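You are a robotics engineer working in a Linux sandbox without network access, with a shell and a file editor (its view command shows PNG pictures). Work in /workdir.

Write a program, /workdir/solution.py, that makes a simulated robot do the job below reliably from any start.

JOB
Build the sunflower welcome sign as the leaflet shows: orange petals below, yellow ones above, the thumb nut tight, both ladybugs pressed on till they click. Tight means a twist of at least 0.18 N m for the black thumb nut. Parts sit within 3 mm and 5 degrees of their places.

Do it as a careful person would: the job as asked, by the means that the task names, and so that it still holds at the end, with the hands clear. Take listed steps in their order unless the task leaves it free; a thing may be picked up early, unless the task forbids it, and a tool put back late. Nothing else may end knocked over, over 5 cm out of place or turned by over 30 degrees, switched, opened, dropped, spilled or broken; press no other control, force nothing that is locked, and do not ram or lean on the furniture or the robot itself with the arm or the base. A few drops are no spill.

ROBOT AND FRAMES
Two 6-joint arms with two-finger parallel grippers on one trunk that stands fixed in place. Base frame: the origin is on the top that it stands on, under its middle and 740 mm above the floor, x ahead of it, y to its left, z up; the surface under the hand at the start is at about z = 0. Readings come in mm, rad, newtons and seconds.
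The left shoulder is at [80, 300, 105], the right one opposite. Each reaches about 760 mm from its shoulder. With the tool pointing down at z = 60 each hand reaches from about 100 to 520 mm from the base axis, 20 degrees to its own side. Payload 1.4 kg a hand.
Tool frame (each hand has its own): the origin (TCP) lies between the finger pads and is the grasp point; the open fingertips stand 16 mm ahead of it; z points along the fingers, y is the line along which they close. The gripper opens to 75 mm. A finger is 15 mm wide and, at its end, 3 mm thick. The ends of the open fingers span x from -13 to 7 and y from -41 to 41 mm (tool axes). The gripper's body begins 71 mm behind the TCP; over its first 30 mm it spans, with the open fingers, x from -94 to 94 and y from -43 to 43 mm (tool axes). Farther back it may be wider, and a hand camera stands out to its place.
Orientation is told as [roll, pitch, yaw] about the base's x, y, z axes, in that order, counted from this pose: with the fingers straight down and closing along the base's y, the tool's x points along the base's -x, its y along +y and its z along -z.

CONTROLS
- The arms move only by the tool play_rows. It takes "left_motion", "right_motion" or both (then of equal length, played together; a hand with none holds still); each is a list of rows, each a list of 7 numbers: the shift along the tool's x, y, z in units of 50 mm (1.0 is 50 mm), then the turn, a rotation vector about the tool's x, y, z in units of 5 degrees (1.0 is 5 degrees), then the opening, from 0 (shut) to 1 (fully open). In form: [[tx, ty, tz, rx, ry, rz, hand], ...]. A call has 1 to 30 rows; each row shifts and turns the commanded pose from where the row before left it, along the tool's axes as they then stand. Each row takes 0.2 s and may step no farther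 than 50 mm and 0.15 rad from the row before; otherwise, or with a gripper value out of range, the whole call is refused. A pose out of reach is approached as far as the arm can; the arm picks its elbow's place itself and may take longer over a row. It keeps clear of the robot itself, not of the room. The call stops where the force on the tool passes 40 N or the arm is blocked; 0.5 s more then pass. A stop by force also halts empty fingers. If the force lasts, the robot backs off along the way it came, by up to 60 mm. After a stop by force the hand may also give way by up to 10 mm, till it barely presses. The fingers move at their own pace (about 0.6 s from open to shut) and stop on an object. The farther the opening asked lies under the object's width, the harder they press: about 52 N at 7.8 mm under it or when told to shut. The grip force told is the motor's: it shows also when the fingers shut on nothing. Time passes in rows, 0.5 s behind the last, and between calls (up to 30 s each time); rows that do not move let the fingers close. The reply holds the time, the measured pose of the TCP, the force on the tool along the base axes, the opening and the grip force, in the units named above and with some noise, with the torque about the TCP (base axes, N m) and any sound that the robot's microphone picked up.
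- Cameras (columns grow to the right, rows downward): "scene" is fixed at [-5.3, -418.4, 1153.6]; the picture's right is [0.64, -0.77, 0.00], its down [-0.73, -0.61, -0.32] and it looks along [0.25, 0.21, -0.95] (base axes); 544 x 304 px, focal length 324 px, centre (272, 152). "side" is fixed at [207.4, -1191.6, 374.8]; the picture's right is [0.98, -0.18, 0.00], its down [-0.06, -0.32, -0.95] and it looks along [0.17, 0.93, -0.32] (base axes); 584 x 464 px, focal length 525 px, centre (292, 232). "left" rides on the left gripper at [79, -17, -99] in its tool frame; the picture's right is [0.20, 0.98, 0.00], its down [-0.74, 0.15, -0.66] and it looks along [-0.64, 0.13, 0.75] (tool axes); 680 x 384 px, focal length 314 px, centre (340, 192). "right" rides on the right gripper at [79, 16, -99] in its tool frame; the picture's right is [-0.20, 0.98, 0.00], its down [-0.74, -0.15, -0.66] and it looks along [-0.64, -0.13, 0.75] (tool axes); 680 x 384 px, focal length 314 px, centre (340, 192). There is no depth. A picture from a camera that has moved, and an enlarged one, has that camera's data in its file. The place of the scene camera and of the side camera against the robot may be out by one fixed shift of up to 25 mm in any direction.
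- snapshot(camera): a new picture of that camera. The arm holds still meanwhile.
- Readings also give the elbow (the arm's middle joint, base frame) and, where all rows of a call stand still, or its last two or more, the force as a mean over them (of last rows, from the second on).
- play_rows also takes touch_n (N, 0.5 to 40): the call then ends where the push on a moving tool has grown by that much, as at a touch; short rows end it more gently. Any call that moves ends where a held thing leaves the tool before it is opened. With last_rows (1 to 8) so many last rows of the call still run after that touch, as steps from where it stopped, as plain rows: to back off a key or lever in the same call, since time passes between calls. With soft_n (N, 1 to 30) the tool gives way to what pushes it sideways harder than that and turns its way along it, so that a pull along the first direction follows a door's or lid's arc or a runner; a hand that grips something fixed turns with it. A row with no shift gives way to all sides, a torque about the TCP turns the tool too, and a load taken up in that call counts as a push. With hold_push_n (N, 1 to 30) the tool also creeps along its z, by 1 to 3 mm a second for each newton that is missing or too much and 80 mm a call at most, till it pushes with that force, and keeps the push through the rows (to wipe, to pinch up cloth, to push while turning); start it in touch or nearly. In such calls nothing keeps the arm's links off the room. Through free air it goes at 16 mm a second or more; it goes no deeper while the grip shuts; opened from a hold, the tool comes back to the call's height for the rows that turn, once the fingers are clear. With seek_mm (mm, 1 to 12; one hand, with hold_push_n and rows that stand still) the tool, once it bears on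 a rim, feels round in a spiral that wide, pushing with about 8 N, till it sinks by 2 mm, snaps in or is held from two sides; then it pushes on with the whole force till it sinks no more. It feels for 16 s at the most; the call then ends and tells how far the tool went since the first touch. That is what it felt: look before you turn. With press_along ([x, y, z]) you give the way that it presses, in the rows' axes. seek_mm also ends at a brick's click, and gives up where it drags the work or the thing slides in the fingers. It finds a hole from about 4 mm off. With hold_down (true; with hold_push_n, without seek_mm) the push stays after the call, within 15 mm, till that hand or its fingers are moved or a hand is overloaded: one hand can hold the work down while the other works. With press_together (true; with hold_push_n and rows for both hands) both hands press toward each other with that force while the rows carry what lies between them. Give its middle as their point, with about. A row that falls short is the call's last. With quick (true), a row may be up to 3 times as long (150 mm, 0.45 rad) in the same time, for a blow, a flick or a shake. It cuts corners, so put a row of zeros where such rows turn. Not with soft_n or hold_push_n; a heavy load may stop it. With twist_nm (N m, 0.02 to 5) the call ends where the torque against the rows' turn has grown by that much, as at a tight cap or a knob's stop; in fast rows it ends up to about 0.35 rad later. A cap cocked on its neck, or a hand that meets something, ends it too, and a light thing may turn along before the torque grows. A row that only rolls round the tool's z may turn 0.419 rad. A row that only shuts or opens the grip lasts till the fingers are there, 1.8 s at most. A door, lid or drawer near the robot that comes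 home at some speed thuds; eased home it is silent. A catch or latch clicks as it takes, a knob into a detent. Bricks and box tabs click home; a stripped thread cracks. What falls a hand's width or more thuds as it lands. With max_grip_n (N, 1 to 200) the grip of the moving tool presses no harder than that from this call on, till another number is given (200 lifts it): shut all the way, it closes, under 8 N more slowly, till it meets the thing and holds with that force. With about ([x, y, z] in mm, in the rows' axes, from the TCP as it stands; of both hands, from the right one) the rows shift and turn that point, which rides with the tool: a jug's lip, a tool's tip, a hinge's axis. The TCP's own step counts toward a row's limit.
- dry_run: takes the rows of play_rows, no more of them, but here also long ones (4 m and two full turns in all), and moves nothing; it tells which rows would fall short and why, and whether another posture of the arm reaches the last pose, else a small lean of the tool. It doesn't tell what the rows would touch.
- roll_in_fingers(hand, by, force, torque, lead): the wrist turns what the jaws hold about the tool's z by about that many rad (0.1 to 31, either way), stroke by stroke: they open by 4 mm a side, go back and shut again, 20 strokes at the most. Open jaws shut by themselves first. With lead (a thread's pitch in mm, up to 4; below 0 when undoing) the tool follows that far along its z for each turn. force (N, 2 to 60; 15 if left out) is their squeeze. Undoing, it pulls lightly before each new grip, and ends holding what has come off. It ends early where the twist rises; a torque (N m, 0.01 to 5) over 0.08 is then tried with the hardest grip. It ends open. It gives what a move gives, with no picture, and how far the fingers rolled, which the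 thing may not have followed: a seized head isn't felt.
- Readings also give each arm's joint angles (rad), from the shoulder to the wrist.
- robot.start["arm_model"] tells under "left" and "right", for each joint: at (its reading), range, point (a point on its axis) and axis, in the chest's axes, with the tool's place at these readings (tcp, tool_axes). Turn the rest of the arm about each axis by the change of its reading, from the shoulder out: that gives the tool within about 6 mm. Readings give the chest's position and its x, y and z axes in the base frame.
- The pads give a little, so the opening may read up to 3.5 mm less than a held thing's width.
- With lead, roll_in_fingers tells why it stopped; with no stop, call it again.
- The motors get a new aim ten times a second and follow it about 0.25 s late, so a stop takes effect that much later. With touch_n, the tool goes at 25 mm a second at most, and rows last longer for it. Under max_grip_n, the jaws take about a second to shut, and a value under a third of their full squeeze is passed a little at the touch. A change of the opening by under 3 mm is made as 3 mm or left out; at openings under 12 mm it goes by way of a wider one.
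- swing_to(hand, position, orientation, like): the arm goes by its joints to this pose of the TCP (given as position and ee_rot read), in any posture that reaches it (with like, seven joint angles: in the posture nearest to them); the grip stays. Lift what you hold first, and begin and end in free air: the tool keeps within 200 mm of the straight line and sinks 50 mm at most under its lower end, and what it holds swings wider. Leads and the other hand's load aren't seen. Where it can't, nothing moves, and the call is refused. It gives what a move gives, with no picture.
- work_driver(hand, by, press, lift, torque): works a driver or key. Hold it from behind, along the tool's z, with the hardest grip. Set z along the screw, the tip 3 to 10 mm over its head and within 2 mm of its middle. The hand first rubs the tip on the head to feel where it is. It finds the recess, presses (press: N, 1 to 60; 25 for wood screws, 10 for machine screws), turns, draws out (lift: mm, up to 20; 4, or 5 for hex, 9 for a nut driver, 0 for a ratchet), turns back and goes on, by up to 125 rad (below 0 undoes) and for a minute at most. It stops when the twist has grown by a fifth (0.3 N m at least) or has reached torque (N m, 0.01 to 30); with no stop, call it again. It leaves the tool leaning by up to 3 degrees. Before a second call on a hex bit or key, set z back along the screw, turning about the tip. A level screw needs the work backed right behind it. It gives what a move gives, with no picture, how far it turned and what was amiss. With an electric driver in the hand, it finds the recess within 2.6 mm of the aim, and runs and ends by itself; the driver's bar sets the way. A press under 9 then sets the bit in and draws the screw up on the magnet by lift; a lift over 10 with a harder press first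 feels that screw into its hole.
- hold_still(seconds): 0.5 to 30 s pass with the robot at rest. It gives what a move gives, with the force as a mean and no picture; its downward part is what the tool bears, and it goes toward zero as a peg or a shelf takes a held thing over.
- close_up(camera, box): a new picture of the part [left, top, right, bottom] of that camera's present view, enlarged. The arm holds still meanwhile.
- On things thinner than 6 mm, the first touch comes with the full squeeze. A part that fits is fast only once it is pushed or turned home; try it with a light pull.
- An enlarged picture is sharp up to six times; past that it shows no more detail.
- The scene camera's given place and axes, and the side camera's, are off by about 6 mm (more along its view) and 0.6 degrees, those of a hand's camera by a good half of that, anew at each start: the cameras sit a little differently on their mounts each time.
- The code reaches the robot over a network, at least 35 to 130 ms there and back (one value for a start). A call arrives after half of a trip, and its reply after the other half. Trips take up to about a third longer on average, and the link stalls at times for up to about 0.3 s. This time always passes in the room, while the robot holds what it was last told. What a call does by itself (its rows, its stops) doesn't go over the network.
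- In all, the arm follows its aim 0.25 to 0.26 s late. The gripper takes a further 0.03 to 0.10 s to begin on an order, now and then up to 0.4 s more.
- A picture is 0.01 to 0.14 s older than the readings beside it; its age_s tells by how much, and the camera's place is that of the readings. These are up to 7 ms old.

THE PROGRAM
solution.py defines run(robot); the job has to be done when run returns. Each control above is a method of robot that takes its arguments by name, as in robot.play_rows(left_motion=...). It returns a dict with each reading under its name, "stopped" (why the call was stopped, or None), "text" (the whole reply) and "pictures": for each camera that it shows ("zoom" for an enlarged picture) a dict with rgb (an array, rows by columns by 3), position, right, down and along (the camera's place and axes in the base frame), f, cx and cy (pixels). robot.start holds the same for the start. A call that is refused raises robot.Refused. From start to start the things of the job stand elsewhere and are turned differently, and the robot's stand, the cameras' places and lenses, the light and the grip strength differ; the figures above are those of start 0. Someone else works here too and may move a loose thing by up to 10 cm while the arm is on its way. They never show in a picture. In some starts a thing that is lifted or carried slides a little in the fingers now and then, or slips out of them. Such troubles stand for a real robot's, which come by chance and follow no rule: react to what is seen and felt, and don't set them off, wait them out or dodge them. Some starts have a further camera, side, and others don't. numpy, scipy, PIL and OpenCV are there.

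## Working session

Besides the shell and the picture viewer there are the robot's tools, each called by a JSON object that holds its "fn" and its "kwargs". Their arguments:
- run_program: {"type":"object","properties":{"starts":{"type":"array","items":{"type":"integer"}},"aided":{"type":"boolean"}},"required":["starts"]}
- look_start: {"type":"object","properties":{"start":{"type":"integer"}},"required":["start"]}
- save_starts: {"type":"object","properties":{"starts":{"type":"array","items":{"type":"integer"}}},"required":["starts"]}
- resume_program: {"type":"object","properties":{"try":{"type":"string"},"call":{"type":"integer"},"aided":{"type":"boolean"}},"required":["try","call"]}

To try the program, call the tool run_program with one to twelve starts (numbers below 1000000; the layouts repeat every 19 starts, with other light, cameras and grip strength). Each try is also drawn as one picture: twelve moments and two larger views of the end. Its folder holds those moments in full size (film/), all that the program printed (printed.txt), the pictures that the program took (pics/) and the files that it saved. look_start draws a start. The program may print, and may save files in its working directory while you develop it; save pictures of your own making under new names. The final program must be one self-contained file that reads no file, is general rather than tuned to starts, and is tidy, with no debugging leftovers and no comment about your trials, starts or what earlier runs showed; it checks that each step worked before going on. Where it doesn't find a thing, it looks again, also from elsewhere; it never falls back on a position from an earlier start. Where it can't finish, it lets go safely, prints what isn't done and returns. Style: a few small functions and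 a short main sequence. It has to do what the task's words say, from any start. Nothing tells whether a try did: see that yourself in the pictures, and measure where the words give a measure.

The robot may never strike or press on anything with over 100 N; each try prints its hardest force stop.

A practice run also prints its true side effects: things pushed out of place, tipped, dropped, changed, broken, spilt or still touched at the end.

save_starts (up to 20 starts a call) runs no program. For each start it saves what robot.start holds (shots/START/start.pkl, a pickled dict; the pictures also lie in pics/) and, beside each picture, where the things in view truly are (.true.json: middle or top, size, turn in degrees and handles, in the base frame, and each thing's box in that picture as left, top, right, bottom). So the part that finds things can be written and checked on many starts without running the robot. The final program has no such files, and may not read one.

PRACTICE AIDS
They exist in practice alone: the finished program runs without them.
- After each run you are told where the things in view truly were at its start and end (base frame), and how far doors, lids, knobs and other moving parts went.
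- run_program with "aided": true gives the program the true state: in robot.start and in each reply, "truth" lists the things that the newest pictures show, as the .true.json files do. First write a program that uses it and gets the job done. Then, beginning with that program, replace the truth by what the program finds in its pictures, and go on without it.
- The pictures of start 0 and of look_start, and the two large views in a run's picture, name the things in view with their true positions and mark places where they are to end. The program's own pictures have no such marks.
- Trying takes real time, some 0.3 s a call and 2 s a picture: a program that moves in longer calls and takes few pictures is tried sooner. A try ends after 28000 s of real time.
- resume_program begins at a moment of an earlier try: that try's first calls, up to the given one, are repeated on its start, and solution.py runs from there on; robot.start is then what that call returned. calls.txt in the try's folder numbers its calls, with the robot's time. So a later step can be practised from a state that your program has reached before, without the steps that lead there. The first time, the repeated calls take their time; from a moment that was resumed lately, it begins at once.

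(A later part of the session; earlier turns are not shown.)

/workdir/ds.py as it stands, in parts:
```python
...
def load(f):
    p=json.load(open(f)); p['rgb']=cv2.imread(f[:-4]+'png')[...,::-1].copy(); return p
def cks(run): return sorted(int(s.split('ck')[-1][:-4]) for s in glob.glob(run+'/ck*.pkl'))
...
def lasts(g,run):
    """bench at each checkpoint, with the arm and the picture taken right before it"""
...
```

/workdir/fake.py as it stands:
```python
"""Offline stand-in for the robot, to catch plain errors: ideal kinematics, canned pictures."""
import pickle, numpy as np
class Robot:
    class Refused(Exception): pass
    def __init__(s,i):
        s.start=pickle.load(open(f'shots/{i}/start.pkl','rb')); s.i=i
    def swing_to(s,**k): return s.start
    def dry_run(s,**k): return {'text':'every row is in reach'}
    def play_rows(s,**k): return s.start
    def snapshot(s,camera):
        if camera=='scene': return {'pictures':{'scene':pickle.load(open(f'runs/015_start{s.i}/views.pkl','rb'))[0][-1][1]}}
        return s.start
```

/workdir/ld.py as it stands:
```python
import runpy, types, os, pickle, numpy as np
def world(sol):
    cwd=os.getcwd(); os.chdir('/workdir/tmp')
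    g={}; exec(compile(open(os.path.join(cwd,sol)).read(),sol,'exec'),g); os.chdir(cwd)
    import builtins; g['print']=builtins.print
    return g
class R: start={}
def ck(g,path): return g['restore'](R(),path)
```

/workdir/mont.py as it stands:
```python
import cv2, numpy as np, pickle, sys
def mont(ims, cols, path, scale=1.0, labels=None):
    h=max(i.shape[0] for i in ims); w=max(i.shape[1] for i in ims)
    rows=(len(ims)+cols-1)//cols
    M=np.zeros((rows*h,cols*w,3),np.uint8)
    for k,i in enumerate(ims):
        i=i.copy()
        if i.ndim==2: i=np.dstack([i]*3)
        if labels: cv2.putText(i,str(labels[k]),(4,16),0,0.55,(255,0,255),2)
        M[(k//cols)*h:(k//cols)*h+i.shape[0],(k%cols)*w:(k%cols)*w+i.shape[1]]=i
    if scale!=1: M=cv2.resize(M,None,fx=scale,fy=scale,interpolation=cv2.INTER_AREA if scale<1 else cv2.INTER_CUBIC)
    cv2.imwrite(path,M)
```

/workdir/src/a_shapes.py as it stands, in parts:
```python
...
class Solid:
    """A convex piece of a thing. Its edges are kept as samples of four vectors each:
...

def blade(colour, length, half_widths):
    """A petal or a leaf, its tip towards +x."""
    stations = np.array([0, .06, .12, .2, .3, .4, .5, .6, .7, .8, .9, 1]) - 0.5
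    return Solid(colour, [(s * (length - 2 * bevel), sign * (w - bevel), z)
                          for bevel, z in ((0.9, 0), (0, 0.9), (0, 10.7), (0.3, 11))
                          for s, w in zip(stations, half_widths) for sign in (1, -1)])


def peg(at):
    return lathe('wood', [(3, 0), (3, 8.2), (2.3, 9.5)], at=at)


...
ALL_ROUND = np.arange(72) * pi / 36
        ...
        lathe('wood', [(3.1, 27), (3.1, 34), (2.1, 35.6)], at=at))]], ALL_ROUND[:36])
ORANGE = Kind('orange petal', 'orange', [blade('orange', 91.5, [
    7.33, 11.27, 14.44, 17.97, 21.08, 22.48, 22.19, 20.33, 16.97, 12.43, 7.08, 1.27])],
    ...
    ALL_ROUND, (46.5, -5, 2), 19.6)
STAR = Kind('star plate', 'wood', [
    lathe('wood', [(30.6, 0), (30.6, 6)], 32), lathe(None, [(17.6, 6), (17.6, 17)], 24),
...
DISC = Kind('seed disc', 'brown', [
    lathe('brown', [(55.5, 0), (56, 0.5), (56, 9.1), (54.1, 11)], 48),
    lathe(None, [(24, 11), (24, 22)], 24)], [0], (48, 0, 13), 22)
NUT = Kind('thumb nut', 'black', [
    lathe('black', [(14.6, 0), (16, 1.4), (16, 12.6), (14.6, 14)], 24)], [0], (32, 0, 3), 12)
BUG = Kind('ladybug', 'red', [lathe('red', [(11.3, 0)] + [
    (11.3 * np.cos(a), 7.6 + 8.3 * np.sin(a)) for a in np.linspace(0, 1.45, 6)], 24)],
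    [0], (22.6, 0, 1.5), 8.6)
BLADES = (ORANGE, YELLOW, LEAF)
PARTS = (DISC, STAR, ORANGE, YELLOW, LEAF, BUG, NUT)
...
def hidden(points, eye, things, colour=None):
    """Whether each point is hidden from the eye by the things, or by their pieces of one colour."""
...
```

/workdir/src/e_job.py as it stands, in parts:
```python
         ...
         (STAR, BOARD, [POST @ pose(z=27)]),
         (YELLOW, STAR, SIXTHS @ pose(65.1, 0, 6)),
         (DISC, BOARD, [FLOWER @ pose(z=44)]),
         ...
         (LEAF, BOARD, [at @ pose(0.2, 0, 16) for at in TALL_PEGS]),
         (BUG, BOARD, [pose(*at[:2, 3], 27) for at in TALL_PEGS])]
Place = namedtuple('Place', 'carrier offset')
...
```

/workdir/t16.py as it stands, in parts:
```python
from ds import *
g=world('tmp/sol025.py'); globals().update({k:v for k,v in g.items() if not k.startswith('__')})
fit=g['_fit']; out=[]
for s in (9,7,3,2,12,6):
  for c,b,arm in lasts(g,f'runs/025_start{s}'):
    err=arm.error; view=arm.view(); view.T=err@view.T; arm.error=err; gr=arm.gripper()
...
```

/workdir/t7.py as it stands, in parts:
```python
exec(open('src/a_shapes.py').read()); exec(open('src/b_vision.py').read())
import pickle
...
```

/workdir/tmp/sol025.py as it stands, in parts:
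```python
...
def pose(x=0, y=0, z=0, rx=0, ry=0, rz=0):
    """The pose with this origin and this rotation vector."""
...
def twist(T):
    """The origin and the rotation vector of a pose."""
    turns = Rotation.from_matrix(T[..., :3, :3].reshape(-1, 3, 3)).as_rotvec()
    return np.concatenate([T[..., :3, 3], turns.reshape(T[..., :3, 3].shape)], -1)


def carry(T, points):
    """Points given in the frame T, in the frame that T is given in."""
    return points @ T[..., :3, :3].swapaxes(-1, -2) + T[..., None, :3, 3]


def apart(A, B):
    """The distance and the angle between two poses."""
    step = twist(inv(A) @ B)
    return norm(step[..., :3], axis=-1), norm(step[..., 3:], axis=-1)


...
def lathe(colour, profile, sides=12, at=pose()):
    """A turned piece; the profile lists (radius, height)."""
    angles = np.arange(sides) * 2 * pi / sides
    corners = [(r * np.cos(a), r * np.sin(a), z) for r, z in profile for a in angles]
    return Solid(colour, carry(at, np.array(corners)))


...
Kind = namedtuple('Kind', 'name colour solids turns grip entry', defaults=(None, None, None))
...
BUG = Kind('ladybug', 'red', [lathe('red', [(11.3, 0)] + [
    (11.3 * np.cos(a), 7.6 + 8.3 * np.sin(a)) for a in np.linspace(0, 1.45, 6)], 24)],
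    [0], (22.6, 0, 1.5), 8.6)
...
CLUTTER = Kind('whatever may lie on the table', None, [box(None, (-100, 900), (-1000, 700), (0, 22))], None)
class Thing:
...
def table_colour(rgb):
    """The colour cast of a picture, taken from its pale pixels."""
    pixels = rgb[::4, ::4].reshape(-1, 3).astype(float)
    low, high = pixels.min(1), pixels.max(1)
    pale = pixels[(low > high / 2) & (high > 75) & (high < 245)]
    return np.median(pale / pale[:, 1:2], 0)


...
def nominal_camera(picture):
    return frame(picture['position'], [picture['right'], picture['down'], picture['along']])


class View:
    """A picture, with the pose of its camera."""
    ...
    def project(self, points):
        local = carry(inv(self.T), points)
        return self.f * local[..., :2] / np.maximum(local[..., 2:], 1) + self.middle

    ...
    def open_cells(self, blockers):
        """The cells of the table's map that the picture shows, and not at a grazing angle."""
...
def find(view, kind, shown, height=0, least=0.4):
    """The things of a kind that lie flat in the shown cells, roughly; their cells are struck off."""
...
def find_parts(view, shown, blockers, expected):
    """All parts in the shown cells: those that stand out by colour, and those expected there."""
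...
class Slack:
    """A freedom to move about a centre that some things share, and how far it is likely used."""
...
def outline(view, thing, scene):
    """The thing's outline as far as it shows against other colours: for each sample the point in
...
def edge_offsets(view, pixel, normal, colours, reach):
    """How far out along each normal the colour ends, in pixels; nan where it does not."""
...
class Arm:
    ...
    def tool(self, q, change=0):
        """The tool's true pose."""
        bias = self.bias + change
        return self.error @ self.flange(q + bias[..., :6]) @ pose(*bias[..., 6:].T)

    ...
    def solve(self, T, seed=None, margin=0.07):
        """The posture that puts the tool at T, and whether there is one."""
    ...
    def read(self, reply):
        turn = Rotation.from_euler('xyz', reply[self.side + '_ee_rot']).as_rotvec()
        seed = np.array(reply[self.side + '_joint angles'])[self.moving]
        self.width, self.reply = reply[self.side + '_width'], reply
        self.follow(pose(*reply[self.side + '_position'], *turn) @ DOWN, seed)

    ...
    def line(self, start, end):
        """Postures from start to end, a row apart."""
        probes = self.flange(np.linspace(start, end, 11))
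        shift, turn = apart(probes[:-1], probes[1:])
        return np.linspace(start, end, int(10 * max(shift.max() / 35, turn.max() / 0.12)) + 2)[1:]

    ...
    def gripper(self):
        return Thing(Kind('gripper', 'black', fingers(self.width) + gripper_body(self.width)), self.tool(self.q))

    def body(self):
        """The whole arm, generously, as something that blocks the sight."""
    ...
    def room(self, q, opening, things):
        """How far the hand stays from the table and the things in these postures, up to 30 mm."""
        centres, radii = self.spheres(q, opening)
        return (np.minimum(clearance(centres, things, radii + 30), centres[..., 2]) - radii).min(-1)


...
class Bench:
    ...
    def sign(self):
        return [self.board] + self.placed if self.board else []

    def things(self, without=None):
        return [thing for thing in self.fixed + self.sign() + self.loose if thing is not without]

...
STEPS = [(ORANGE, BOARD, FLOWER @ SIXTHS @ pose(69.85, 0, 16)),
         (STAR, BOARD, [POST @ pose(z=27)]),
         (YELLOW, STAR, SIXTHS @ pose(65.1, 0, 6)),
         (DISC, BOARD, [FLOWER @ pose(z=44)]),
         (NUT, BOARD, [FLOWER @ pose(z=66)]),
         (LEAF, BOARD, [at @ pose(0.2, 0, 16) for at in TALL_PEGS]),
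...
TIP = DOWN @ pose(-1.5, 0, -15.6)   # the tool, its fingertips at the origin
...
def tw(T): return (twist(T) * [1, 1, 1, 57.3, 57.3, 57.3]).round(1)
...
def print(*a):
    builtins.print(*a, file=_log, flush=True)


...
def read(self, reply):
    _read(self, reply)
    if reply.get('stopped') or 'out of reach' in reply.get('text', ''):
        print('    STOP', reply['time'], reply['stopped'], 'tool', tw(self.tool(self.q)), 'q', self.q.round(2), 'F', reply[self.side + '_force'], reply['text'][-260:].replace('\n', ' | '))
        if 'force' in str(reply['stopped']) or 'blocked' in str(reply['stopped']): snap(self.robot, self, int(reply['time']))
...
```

View /workdir/tmp/m.png

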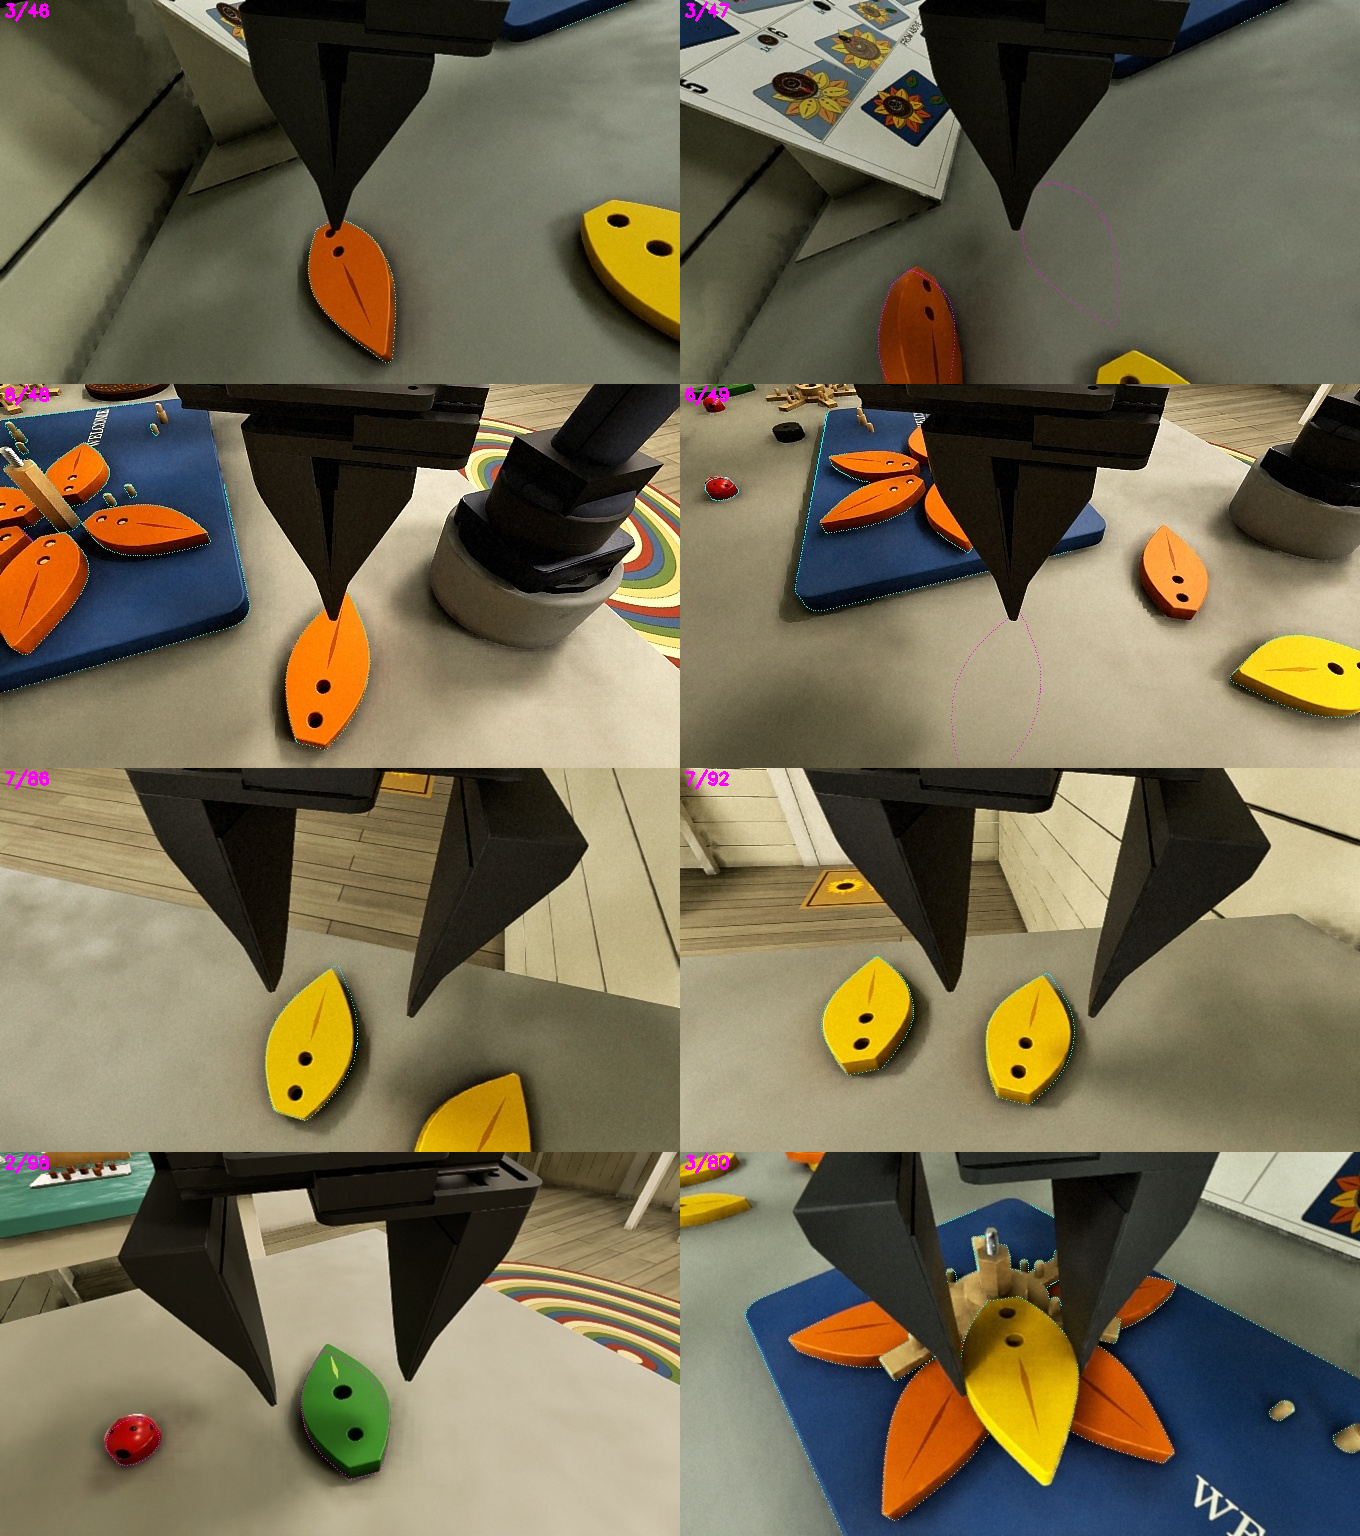

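```bash
cd /workdir; cat > t19.py <<'E'
from ds import *
from scipy.optimize import least_squares
g=world('tmp/sol025.py'); globals().update({k:v for k,v in g.items() if not k.startswith('__')})
fit=g['_fit']; V=[]
for s in (9,7,12,6):
  for c,b,arm in lasts(g,f'runs/025_start{s}'):
    err=arm.error; view=arm.view(); view.T=err@view.T; arm.error=err; gr=arm.gripper()
    sl=[Slack(gr.T,(3,3,3,.02,.02,.02),[view,gr]),Slack(gr.T,[1e-3]*6,[])]
    fit(view,[b.board],[gr]+b.placed,sl,(4,2,2))
    if b.board.edges<500 or b.board.support<.85: continue
    bugs=[t for t in b.placed if t.kind is BUG]
    if s==6: bugs=bugs[:1]
    for t in bugs:
        T=min([b.board.T@o for o in STEPS[-1][2]],key=lambda T:apart(T,t.T)[0])
        if apart(T,view.T)[0]<260: V.append((s,c,view,T,gr))
print(len(V))
from mont import mont
def mk(R,h,d,b): return Kind('b','red',[lathe('red',[(R-b,0),(R,b)]+[(R*np.cos(a),h+d*np.sin(a)) for a in np.linspace(0,1.45,7)],32)],[0])
x=np.array([12,7.6,10,.3])
for it in range(5):
    M=[]
    for s,c,view,T,gr in V:
        t=Thing(mk(*x),T); pt,px,n,l,col=outline(view,t,[t,gr])
        if len(pt)<10: continue
        off=edge_offsets(view,px,n,col,4); ok=~np.isnan(off); M.append((view,T,n[ok],(px*n).sum(1)[ok]+off[ok]))
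    def res(p):
        C=mk(*p[:4]).solids[0].corners
        return np.concatenate([(view.project(carry(T@pose(*p[4+2*k:6+2*k]),C))@n.T).max(0)-tg for k,(view,T,n,tg) in enumerate(M)]+[p[4:]*4,[(p[3]-.4)*2]])
    r=least_squares(res,np.r_[x,np.zeros(2*len(M))],loss='cauchy',f_scale=.3,diff_step=1e-3); x=r.x[:4]; x[3]=max(x[3],.1); print(r.x.round(2),np.median(np.abs(r.fun)).round(3))
ims=[]
for s,c,view,T,gr in V:
    t=Thing(mk(*x),T); px=outline(view,t,[t,gr])[1]; m=view.project(carry(T,np.array([[0,0,8.]])))[0].astype(int)
    im=cv2.resize(cv2.getRectSubPix(view.rgb[...,::-1].copy(),(71,71),tuple(map(float,m))).astype(np.uint8),None,fx=4,fy=4,interpolation=cv2.INTER_CUBIC)
    for p in px: cv2.circle(im,tuple(((p-m+35.5)*4).astype(int).tolist()),1,(255,255,0),-1)
    ims.append(im[::-1,::-1])
mont(ims,4,'tmp/m.png')
E
OMP_NUM_THREADS=1 python t19.py
```

```text
9
[11.59  9.21  8.92  1.39 -0.29  0.96  0.03  0.3  -0.04  0.25  0.    0.69 -0.23  0.53 -0.01  0.09  0.15  0.55] 0.221
[11.59  9.57  8.31  1.42 -0.32  0.95  0.03  0.28 -0.13  0.24 -0.04  0.6  -0.23  0.52  0.01  0.07  0.09  0.51] 0.213
[11.61  9.26  8.97  1.43 -0.31  0.98  0.01  0.3  -0.09  0.25 -0.03  0.56 -0.21  0.53  0.01  0.08  0.13  0.5 ] 0.205
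[11.6   9.47  8.51  1.42 -0.31  0.97  0.03  0.29 -0.12  0.24 -0.03  0.56 -0.23  0.52  0.01  0.07  0.11  0.51] 0.209
[11.61  9.3   8.84  1.44 -0.3   0.98  0.02  0.3  -0.09  0.26 -0.03  0.57 -0.21  0.53  0.01  0.08  0.11  0.5 ] 0.205
```

View /workdir/tmp/m.png

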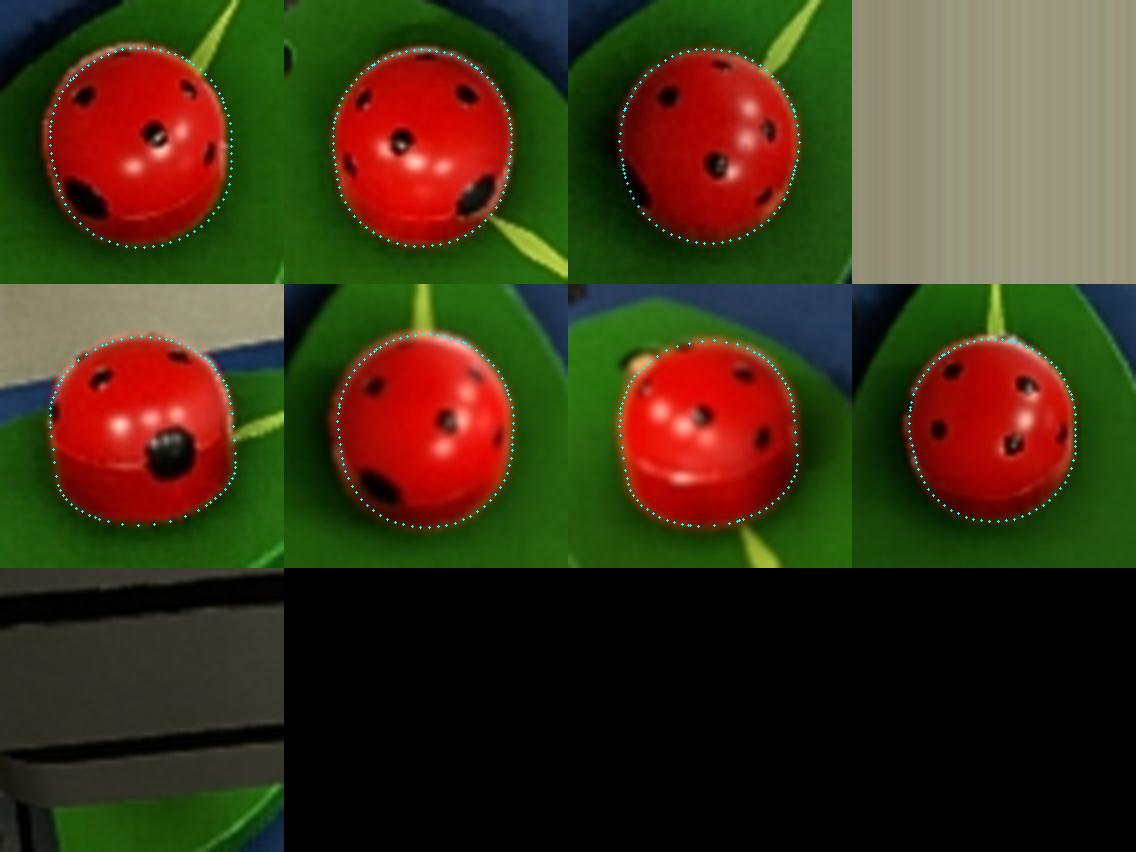

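```bash
cd /workdir; cat > t20.py <<'E'
import pickle,numpy as np
np.set_printoptions(precision=2,suppress=True,linewidth=200)
D=pickle.load(open('tmp/res.pkl','rb'))
d=[x for x in D if x['kind']=='board']
pt=np.vstack([x['pt'] for x in d]); J=np.vstack([x['J'] for x in d]); off=np.concatenate([x['off'] for x in d]); col=np.concatenate([x['col'] for x in d]); l=np.concatenate([x['l'] for x in d])
def ls(name,m,c):
    m=m&(np.abs(off)<1.5)
    if m.sum()<15: return
    u=pt[m,:2]-c; u/=np.linalg.norm(u,axis=1)[:,None]
    A=np.c_[J[m,:2],(J[m,:2]*u).sum(1),J[m,2]*(pt[m,2]>pt[m,2].max()-1.6)]; y=off[m]; w=l[m].clip(0,4)
    for it in range(8):
        s=np.linalg.solve(A.T@(A*w[:,None])+np.eye(4),A.T@(w*y)); r=y-A@s; w=l[m].clip(0,4)/(1+(r/.4)**2)**2
    print(name,m.sum(),'dx dy dr dtop',s)
w=col=='wood'
near=lambda c,r:np.linalg.norm(pt[:,:2]-c,axis=1)<r
for sg in (1,-1):
    c=np.array([109.86,sg*69.73]); ls(f'tall{sg} thick',w&near(c,6)&(pt[:,2]<=27.001)&~near(c,3.5),c); ls(f'tall{sg} thin',w&near(c,3.5),c)
    c=c-28*np.array([np.cos(np.pi/10),sg*np.sin(np.pi/10)]); ls(f'short{sg}',w&near(c,5),c)
ls('post',w&near([-56,0],11),[-56,0])
for k in range(6):
  for r in (34,51):
    c=np.array([-56+r*np.cos(k*np.pi/3),r*np.sin(k*np.pi/3)]); ls(f'peg{k} {r}',w&near(c,5),c)
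b=~w
for name,m in (('top',pt[:,2]>14),('bottom',pt[:,2]<2)): print(name,np.nanmedian(off[b&m]),(b&m).sum())
E
python t20.py
```

```text
tall1 thick 699 dx dy dr dtop [ 0.05 -0.01 -0.02  0.13]
tall1 thin 402 dx dy dr dtop [ 0.06 -0.05 -0.04 -0.04]
short1 543 dx dy dr dtop [ 0.1  -0.02 -0.02  0.17]
tall-1 thick 529 dx dy dr dtop [ 0.08  0.05  0.08 -0.01]
tall-1 thin 254 dx dy dr dtop [ 0.   -0.    0.02 -0.04]
short-1 558 dx dy dr dtop [-0.02  0.1   0.08  0.19]
post 1357 dx dy dr dtop [-0.02  0.01  0.01 -0.08]
peg0 34 165 dx dy dr dtop [ 0.07 -0.04 -0.03  0.15]
peg0 51 136 dx dy dr dtop [ 0.09  0.01  0.05 -0.01]
peg1 34 148 dx dy dr dtop [-0.01  0.19 -0.02  0.07]
peg1 51 210 dx dy dr dtop [-0.    0.22 -0.03  0.14]
peg2 34 190 dx dy dr dtop [-0.06 -0.05 -0.    0.  ]
peg2 51 253 dx dy dr dtop [-0.14  0.09  0.   -0.06]
peg3 34 141 dx dy dr dtop [-0.09  0.02  0.1  -0.12]
peg3 51 107 dx dy dr dtop [-0.01  0.04  0.06 -0.13]
peg4 34 45 dx dy dr dtop [ 0.05 -0.04 -0.21  0.31]
peg4 51 93 dx dy dr dtop [-0.15 -0.18 -0.05  0.16]
peg5 34 131 dx dy dr dtop [ 0.05  0.01  0.14 -0.03]
peg5 51 221 dx dy dr dtop [ 0.08 -0.01  0.14  0.07]
top -0.005186071619391441 15874
bottom -0.005579610820859671 1882
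```

```bash
cd /workdir; python - <<'E'
import re
s=open('src/a_shapes.py').read()
old=s[s.index("def blade("):s.index("def peg(")]
new='''def blade(colour, length, width):
    """A petal or a leaf, its tip towards +x."""
    stations = np.array([0, .06, .12, .2, .3, .4, .5, .6, .7, .8, .9, 1]) - 0.5
    shares = np.array([.324, .497, .641, .799, .936, 1, .989, .904, .753, .551, .311, .053])
    return Solid(colour, [(s * (length - 2 * bevel), sign * (w - bevel), z)
                          for bevel, z in ((0.9, 0), (0, 0.9), (0, 10.7), (0.3, 11))
                          for s, w in zip(stations, shares * width / 2) for sign in (1, -1)])


'''
s=s.replace(old,new)
old=s[s.index("ORANGE = Kind("):s.index("STAR = Kind(")]
new='''ORANGE = Kind('orange petal', 'orange', [blade('orange', 91.55, 44.9)], ALL_ROUND, (45, -5, 2), 9.5)
YELLOW = Kind('yellow petal', 'yellow', [blade('yellow', 81.95, 45.1)], ALL_ROUND, (45, -4.5, 2), 9.5)
LEAF = Kind('leaf', 'green', [blade('green', 87.7, 46.7)], ALL_ROUND, (46.5, -5, 2), 19.6)
'''
s=s.replace(old,new)
s=s.replace("(56, 9.1), (54.1, 11)]","(56, 9.5), (54.5, 11)]")
old=s[s.index("BUG = Kind("):s.index("BLADES =")]
new='''BUG = Kind('ladybug', 'red', [lathe('red', [(10.8, 0)] + [(11.55, 0.8)] + [
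    (11.55 * np.cos(a), 9.2 + 8.9 * np.sin(a)) for a in np.linspace(0, 1.45, 6)], 24)],
    [0], (23, 0, 2), 8.1)
'''
s=s.replace(old,new)
open('src/a_shapes.py','w').write(s)
s=open('src/e_job.py').read()
s=s.replace("pose(*at[:2, 3], 27) for","pose(*at[:2, 3], 27.5) for").replace("SIXTHS @ pose(65.1, 0, 6)","SIXTHS @ pose(65.1, 0, 5.9)")
open('src/e_job.py','w').write(s)
E
cat > t21.py <<'E'
from t9 import *
import pickle
res={}
for i in range(19):
    b=world(i); r=fake.Robot(i); p=r.start['pictures']['scene']
    p=dict(p,rgb=cv2.resize(p['rgb'],None,fx=3,fy=3,interpolation=cv2.INTER_CUBIC),f=p['f']*3,cx=p['cx']*3,cy=p['cy']*3)
    v=View(p,nominal_camera(p),table_colour(p['rgb'])); arms=[a.body() for a in b.arms]
    fit(v,[b.board],arms,[Slack(b.board.T,(20,20,20,.01,.01,.03),[v])],(24,12,6,3,2))
    bl=b.fixed+b.sign(); f=find_parts(v,v.open_cells(bl),bl,[])
    f=[t for t in f if t.kind in (BUG,NUT,LEAF) and t.support>.45 and not(t.kind is NUT and t.support<.7) and all(apart(t.T,o.T)[0]>25 for o in b.loose)]
    f=[t for t in f if t.kind is not NUT or not hidden(t.T[None,:3,3],v.T[:3,3],arms)[0]]
    res[i]=[(t.kind.name,t.T) for t in f]
    print(i,[(t.kind.name[:2],*t.T[:2,3].round().astype(int).tolist(),int(norm(t.T[:2,3]-[60,-300]))) for t in f],flush=True)
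pickle.dump(res,open('tmp/extra.pkl','wb'))
E
OMP_NUM_THREADS=1 python t21.py
```

```text
0 [('le', 619, -652, 660), ('la', 465, -641, 529)]
1 [('le', 458, -587, 490), ('th', 554, -961, 824)]
2 [('le', 645, -557, 638)]
3 [('th', 435, -808, 631), ('th', 455, -780, 621), ('th', 467, -811, 653)]
4 [('le', 249, -738, 477), ('la', 659, -501, 631)]
5 [('le', 524, -728, 631)]
6 [('le', 584, -580, 594), ('la', 497, -222, 443), ('th', -72, 315, 628)]
7 [('le', 371, -713, 516)]
8 [('le', 404, -846, 645), ('th', -71, 433, 745), ('th', -41, 457, 764), ('th', 405, -961, 745)]
9 [('le', 372, -655, 472)]
10 [('le', 366, -736, 532), ('th', 469, -953, 770)]
11 [('th', 495, -936, 770), ('th', 390, -565, 423)]
12 [('le', 356, -663, 467)]
13 [('le', 253, -647, 396), ('la', 525, -397, 475)]
14 [('le', 263, -781, 522)]
15 [('le', 200, -633, 361)]
16 [('le', 384, -795, 591)]
17 [('le', 496, -596, 527)]
18 [('le', 349, -766, 548), ('th', 400, -962, 744)]
```

```bash
cd /workdir; cat > t21.py <<'E'
from t9 import *
import pickle,glob
res={}
for i in range(19):
    out=[]
    for j in (i,i+19,i+38):
      if not glob.glob(f'shots/{j}/start.pkl'): continue
      b=world(j); r=fake.Robot(j); p=r.start['pictures']['scene']
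      p=dict(p,rgb=cv2.resize(p['rgb'],None,fx=3,fy=3,interpolation=cv2.INTER_CUBIC),f=p['f']*3,cx=p['cx']*3,cy=p['cy']*3)
      v=View(p,nominal_camera(p),table_colour(p['rgb'])); arms=[a.body() for a in b.arms]
      fit(v,[b.board],arms,[Slack(b.board.T,(20,20,20,.01,.01,.03),[v])],(24,12,6,3,2))
      bl=b.fixed+b.sign()+b.loose; sh=v.open_cells(bl)
      f=find(v,LEAF,sh)+find(v,BUG,sh,least=.15)+find(v,NUT,sh,least=.5)
      for t in f:
        x,y=t.T[:2,3]
        if t.kind is NUT and hidden(t.T[None,:3,3],v.T[:3,3],arms)[0]: continue
        if -860<y<-100 and x>30 and all(apart(t.T,o[1])[0]>30 for o in out): out.append((t.kind.name,t.T))
    res[i]=out
    print(i,[(n[:2],*T[:2,3].round().astype(int).tolist(),int(norm(T[:2,3]-[60,-300]))) for n,T in out],flush=True)
pickle.dump(res,open('tmp/extra.pkl','wb'))
E
ls shots | wc -l; OMP_NUM_THREADS=1 python t21.py
```

```text
19
0 [('le', 621, -651, 661), ('la', 467, -640, 530), ('la', 311, -433, 284), ('th', 204, -517, 260)]
1 [('le', 459, -585, 490), ('la', 334, -654, 447)]
2 [('le', 648, -555, 640), ('la', 557, -584, 573), ('th', 466, -550, 476)]
3 [('th', 435, -808, 631), ('th', 455, -780, 621)]
4 [('le', 252, -736, 476), ('la', 660, -500, 632), ('la', 463, -456, 432), ('th', 122, -686, 391)]
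5 [('le', 527, -726, 632), ('la', 547, -430, 503), ('la', 274, -582, 353), ('th', 520, -518, 508)]
6 [('le', 583, -579, 592), ('la', 499, -221, 445), ('la', 573, -498, 550)]
7 [('le', 375, -711, 517), ('th', 479, -624, 529)]
8 [('le', 407, -845, 645), ('la', 536, -711, 628), ('la', 237, -650, 391), ('th', 517, -517, 505)]
9 [('le', 377, -651, 473), ('la', 523, -241, 466), ('th', 240, -610, 358)]
10 [('le', 369, -736, 534), ('la', 686, -549, 673), ('la', 346, -553, 381), ('th', 259, -649, 402)]
11 [('la', 495, -640, 551), ('la', 476, -138, 446), ('th', 393, -562, 424)]
12 [('le', 359, -660, 467), ('la', 531, -499, 511), ('th', 238, -613, 359)]
13 [('le', 255, -645, 396), ('la', 527, -397, 476), ('la', 476, -598, 512)]
14 [('le', 263, -778, 519), ('la', 470, -399, 421), ('la', 432, -445, 398), ('th', 413, -713, 543)]
15 [('le', 204, -631, 360), ('la', 413, -750, 571), ('th', 338, -688, 477)]
16 [('le', 387, -791, 590), ('la', 601, -724, 686), ('la', 512, -464, 480), ('th', 209, -763, 486)]
17 [('le', 499, -594, 528), ('la', 523, -481, 496), ('la', 415, -429, 377), ('th', 387, -577, 428)]
18 [('le', 351, -765, 548), ('la', 549, -562, 554), ('th', 582, -645, 625)]
```

```bash
cd /workdir; cat > t22.py <<'E'
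from t9 import *
np.set_printoptions(precision=2)
b=world(0); a=b.arms[0]; a.limits[0,2]=0.2
print(a.pivots, a.limits, a.rest, twist(a.home))
for tilt in (0,.2,.4,.55,.68,.8,.9,1.0,1.2):
    r=np.arange(380,800,2.); T=pose(60+r,-300,2+4.5*np.sin(tilt))@pose(ry=-tilt)@TIP
    q,ok=a.solve(T,margin=.02)
    k=np.flatnonzero(ok)[0] if ok.any() else 0
    print(tilt,[int(r[ok&(q[:,2]>m)].max()) for m in (.8,.65,.52,.4)],q[ok&(q[:,2]>.65)][-1],'room',a.room(q[ok][-1:],34,[]), 'cam z',(T[0]@a.mount)[2,3].round())
E
python t22.py; python - <<'E'
import cv2,glob
for f in sorted(glob.glob('/workdir/runs/025_start7/film/*')): print(f, cv2.imread(f).shape)
E
```

```text
[[  59.9 -300.1   64.1]
 [  79.9 -299.9  105. ]
 [ 195.  -298.8  342.6]
 [ 446.5 -296.3  361. ]
 [ 484.7 -295.9  286.3]
 [ 444.5 -295.8  251.7]] [[-2.58 -1.54  0.2  -1.54  0.03 -2.06]
 [ 3.02  2.06  3.05  1.54  3.11  2.06]] [0.01 0.45 1.29 1.42 1.55 0.02] [ 398.1  -293.3   121.6    -0.01   -3.12   -0.02]
0 [446, 456, 462, 462] [0.   1.06 0.65 1.43 1.57 0.  ] room [2.] cam z 116.0
0.2 [496, 506, 512, 514] [0.   1.05 0.66 1.24 1.57 0.  ] room [1.76] cam z 100.0
0.4 [548, 558, 564, 568] [0.   1.05 0.68 1.01 1.57 0.  ] room [1.61] cam z 79.0
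0.55 [590, 600, 606, 608] [0.   1.09 0.65 0.85 1.57 0.  ] room [1.41] cam z 61.0
0.68 [624, 634, 640, 642] [0.   1.11 0.66 0.69 1.57 0.  ] room [1.34] cam z 45.0
0.8 [654, 664, 670, 674] [0.   1.14 0.66 0.54 1.57 0.  ] room [1.27] cam z 29.0
0.9 [678, 688, 694, 696] [0.   1.18 0.66 0.41 1.57 0.  ] room [-10.18] cam z 15.0
1.0 [700, 710, 714, 718] [0.   1.22 0.65 0.27 1.57 0.  ] room [-25.06] cam z 2.0
1.2 [736, 746, 750, 754] [ 0.    1.3   0.65 -0.01  1.57  0.  ] room [-55.19] cam z -25.0
/workdir/runs/025_start7/film/00_0s.png (400, 640, 3)
/workdir/runs/025_start7/film/01_40s.png (400, 640, 3)
/workdir/runs/025_start7/film/02_107s.png (400, 640, 3)
/workdir/runs/025_start7/film/03_158s.png (400, 640, 3)
/workdir/runs/025_start7/film/04_222s.png (400, 640, 3)
/workdir/runs/025_start7/film/05_364s.png (400, 640, 3)
/workdir/runs/025_start7/film/06_515s.png (400, 640, 3)
/workdir/runs/025_start7/film/07_798s.png (400, 640, 3)
/workdir/runs/025_start7/film/08_934s.png (400, 640, 3)
/workdir/runs/025_start7/film/09_1098s.png (400, 640, 3)
/workdir/runs/025_start7/film/10_1351s.png (400, 640, 3)
/workdir/runs/025_start7/film/11_1509s.png (400, 640, 3)
```

```bash
cd /workdir; grep -n -B3 -A3 "own way" runs/025_start6/log.txt | cut -c1-150 | head -24; cat > t23.py <<'E'
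from ds import *
g=world('tmp/sol025.py'); globals().update({k:v for k,v in g.items() if not k.startswith('__')})
for run in ('runs/025_start6','runs/025_start12'):
  for c in cks(run):
    b=ck(g,f'{run}/ck{c}.pkl'); a=b.arms[0]
    if a.held and a.refused:
        q=a.refused[-1]; goal=a.tool(q); print(c,tw(goal),q, a.q, len(a.refused))
        first=a.solve(pose(z=27.5)@goal)[0]-a.sag
        ends=np.array([a.command,first]); print(a.room(ends,a.width,b.things()))
        tall=b.fixed+b.sign()+[Thing(CLUTTER,pose())]
        for rise in (0,.06,.12,.2,.3,.45,.6):
            up,over=ends-rise*np.eye(6)[1]; legs=[a.line(a.command,up),a.line(up,over),a.line(over,first)]
            print(rise,a.room(np.linspace(up,over,40),a.width,tall).min().round(1),[a.room(l,a.width,b.things()).min().round(1) for l in legs],tw(a.tool(over))[:3])
        break
E
python t23.py
```

```text
83-== checkpoint 194
84-orange petal right cost 1.1 [ 162.4   18.7 -119.4] seat [ 214.3 -188.9 -151.3] tilt 0.0 442.1
85-   fit42 [-0.4 -0.1  0.   0.   0.   0.1] bo0.93/393 or1.00/68 or0.99/322 or0.96/385 ye0.95/256
86:SETBACK the robot is in its own way
87-== checkpoint 204
88-   fit43 [ 0.1 -0.2  0.9  0.1  0.   0. ] bo0.99/542 or1.00/331 or0.95/215 or0.87/81 or0.96/449
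89-orange petal right cost 1.0 [ 111.3  -32.8 -117.9] seat [ 214.1 -189.3 -151.1] tilt 0.15 486.0
90-   fit44 [-0.7  0.1  0.5  0.  -0.2  0.1] bo0.93/542 or0.97/372 or0.99/284 or0.87/75 or0.95/399
91:SETBACK the robot is in its own way
92-== checkpoint 221
93-   fit45 [-0.   0.1  0.6 -0.2  0.1 -0. ] bo0.97/160 or0.89/449 ye0.95/190
94-orange petal right cost 3.8 [178.9  17.5 -34. ] seat [ 214.1 -189.7 -151. ] tilt 0.2 531.8
95-   fit46 [ 0.3  0.3  0.1 -0.2  0.1  0. ] bo1.00/241 or0.92/370 ye0.97/226 ye0.94/121
96:SETBACK the robot is in its own way
97-== checkpoint 238
98-   fit47 [ 0.6  0.   0.3  0.1  0.1 -0.1] bo1.00/474 or0.97/190 or1.00/160 or1.00/20 or0.98/390 ye0.93/184
99-orange petal left cost 30.7 [ 121.1   14.6 -122.7] drag [ 285.3   58.6 -122.7] tilt 0.0 578.8
204 [ 219.2 -186.6   33.8  -44.8  174.2    0.1] [ 0.61 -0.06  2.24  0.89  1.56  0.06] [1.25 0.46 1.5  1.11 1.57 0.14] 1
[30.   14.83]
0 4.4 [np.float64(30.0), np.float64(7.7), np.float64(14.8)] [ 220.3 -186.    63. ]
0.06 2.1 [np.float64(30.0), np.float64(6.6), np.float64(14.8)] [ 222.1 -184.8   73.7]
0.12 6.9 [np.float64(30.0), np.float64(10.6), np.float64(11.6)] [ 223.4 -183.9   84.5]
0.2 12.9 [np.float64(30.0), np.float64(13.6), np.float64(10.1)] [ 224.3 -183.3   99. ]
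0.3 30.0 [np.float64(30.0), np.float64(30.0), np.float64(10.1)] [ 224.  -183.4  117.2]
0.45 30.0 [np.float64(30.0), np.float64(30.0), np.float64(10.9)] [ 220.8 -185.6  144.2]
0.6 30.0 [np.float64(30.0), np.float64(30.0), np.float64(10.1)] [ 214.3 -190.   170.2]
130 [ 245.8   -1.8   13.7 -170.9  -15.1  -44.9] [ 1.33  0.18  2.3   0.43  2.01 -2.  ] [0.19 0.25 2.06 1.23 1.24 0.67] 1
[ 4.66 11.1 ]
0 -30.9 [np.float64(4.7), np.float64(-30.9), np.float64(11.1)] [249.   -3.7  38.7]
0.06 -20.2 [np.float64(11.0), np.float64(-20.2), np.float64(11.1)] [249.8  -0.5  57.6]
0.12 -11.0 [np.float64(8.6), np.float64(-10.8), np.float64(11.1)] [250.4   1.7  76.6]
0.2 -11.0 [np.float64(9.3), np.float64(-7.5), np.float64(11.1)] [250.6   2.9 102.2]
0.3 0.8 [np.float64(9.3), np.float64(2.9), np.float64(11.1)] [250.3   1.6 134.2]
0.45 8.3 [np.float64(8.9), np.float64(8.0), np.float64(11.1)] [248.3  -6.2 181.5]
0.6 16.8 [np.float64(9.3), np.float64(17.0), np.float64(11.1)] [244.6 -20.8 227. ]
```

```bash
cd /workdir; cat src/e_x1.py; python - <<'E'
import numpy as np
d=np.load('tmp/sweep.npz',allow_pickle=True)
for k in d: print(k,d[k].shape,d[k][:2])
E
grep -h DRY runs/025_start2/log.txt | cut -c250-700
```

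```text
RESUME = None
def run(robot):
    bench = begin(robot)
    x, y = bench.board.T[:2, 3]
    cases = {(338, -228): ('left', (575, 218)), (288, -210): ('right', (510, 36)), (330, -120): ('right', (530, -150)), (280, -270): None}
    case = cases[min(cases, key=lambda c: np.hypot(c[0] - x, c[1] - y))]
    print('leaflet', tw(bench.fixed[1].T), [a.bias for a in bench.arms])
    if case is None:
        arm = bench.arms[0]; rng = np.random.default_rng(1); out = []
        bench.go(arm, arm.solve(pose(330, -300, 130) @ DOWN)[0])
        for k in range(260):
            b, z, tilt, roll, lean = rng.uniform((-0.5, 10, -0.5, -1.9, -0.01), (1.6, 110, 0.3, 1.9, 0.01))
            radii = np.arange(270, 89, -10)
            base = pose(*arm.pivots[0, :2], rz=b)
            if k % 2: T = base @ pose(radii, 0, z) @ pose(rz=roll) @ pose(ry=-tilt) @ DOWN
            else: T = base @ pose(radii, 0, z) @ pose(ry=-tilt) @ pose(rz=roll) @ DOWN
            q, ok = arm.solve(T, margin=0.03)
            n = len(ok) if ok.all() else ok.argmin()
            if n < 3: continue
            path = np.vstack([np.linspace(arm.command, q[0], 5)[1:-1], q[:n]])
            text = robot.dry_run(**arm.rows(path))['text']
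            out.append((b, z, tilt, roll, radii[:n], path, text))
            if k < 12: print(np.round([b, z, tilt, roll], 2), n, text[:600])
        pickle.dump(out, open('sweep.pkl', 'wb'))
        return checkpoint(bench)
    places = open_places(bench, *STEPS[0])
    part = min((p for p in bench.loose if p.kind is ORANGE), key=lambda p: norm(p.T[:2, 3] - case[1]))
    for p in bench.loose[:]:
        if p.kind is ORANGE and p is not part: p.kind = YELLOW
    checkpoint(bench)
    for _ in range(2):
        try:
            way = [w for w in ways(bench, ORANGE, places) if w.arm.side == case[0] and norm(w.part.T[:2, 3] - case[1]) < 40][0]
            q = way.arm.solve(way.part.T @ way.grip)[0]
            print(way.cost, tw(way.part.T), tw(way.grip), q, way.arm.limits, way.arm.room(q, way.opening, bench.fixed))
            pick(bench, way)
            print('picked')
            break
        except Setback as e:
            print('SETBACK', e)
            snap(bench.robot, way.arm, 'x%d' % _)
Q (4688, 6) [[ 0.42465165  0.31785197  1.63110445  1.34820631  1.5703253  -0.10848743]
 [ 0.42591404  0.27986331  1.68131893  1.33600861  1.57010231 -0.10724456]]
B (4688,) [False False]
P (4688, 5) [[ 3.88985543e-01  2.70000000e+02  9.27702594e+01 -1.72640691e-01
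   1.88456013e-01]
 [ 3.88985543e-01  2.60000000e+02  9.27702594e+01 -1.72640691e-01
   1.88456013e-01]]
F (4688, 4, 4) [[[-8.50302555e-01 -5.06948666e-01 -1.41381095e-01  3.09697685e+02]
  [-5.03280746e-01  8.61801893e-01 -6.32928745e-02 -1.92320845e+02]
  [ 1.53928733e-01  1.73362899e-02 -9.87929855e-01  9.05264040e+01]
  [ 0.00000000e+00  0.00000000e+00  0.00000000e+00  1.00000000e+00]]

 [[-8.50296734e-01 -5.06948002e-01 -1.41418485e-01  3.00381649e+02]
  [-5.03282785e-01  8.61801667e-01 -6.32797406e-02 -1.96070352e+02]
  [ 1.53954224e-01  1.73669322e-02 -9.87925345e-01  9.04312266e+01]
  [ 0.00000000e+00  0.00000000e+00  0.00000000e+00  1.00000000e+00]]]
2 [0.13 0.01 1.95 0.82 1.63 0.18] [[0.13, -0.05, 1.95, 0.82, 1.63, 0.18], [0.49, 0.1, 1.69, 0.93, 1.71, 0.41], [0.99, 0.39, 1.32, 1.07, 1.82, 0.74], [1.49, 0.68, 0.95, 1.21, 1.93, 1.07]]
.52, 0.08, 1.75, 0.91, 1.69, -0.39], [1.01, 0.31, 1.5, 1.02, 1.76, -1.09], [1.5, 0.54, 1.25, 1.13, 1.82, -1.8]]
 12 [ 0.1   0.05  1.89  1.27  1.58 -0.89] [[0.1, -0.01, 1.89, 1.27, 1.58, -0.89], [0.52, 0.12, 1.68, 1.21, 1.72, -0.32], [1.0, 0.34, 1.44, 1.13, 1.88, 0.34], [1.56, 0.58, 1.16, 1.05, 2.07, 1.11]]
) 12 [ 0.1   0.05  1.89  1.27  1.58 -0.89] [[0.1, -0.01, 1.89, 1.27, 1.58, -0.89], [0.51, 0.15, 1.73, 1.17, 1.75, -0.34], [1.06, 0.37, 1.52, 1.05, 1.97, 0.39], [1.54, 0.56, 1.33, 0.94, 2.17, 1.04]]
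```

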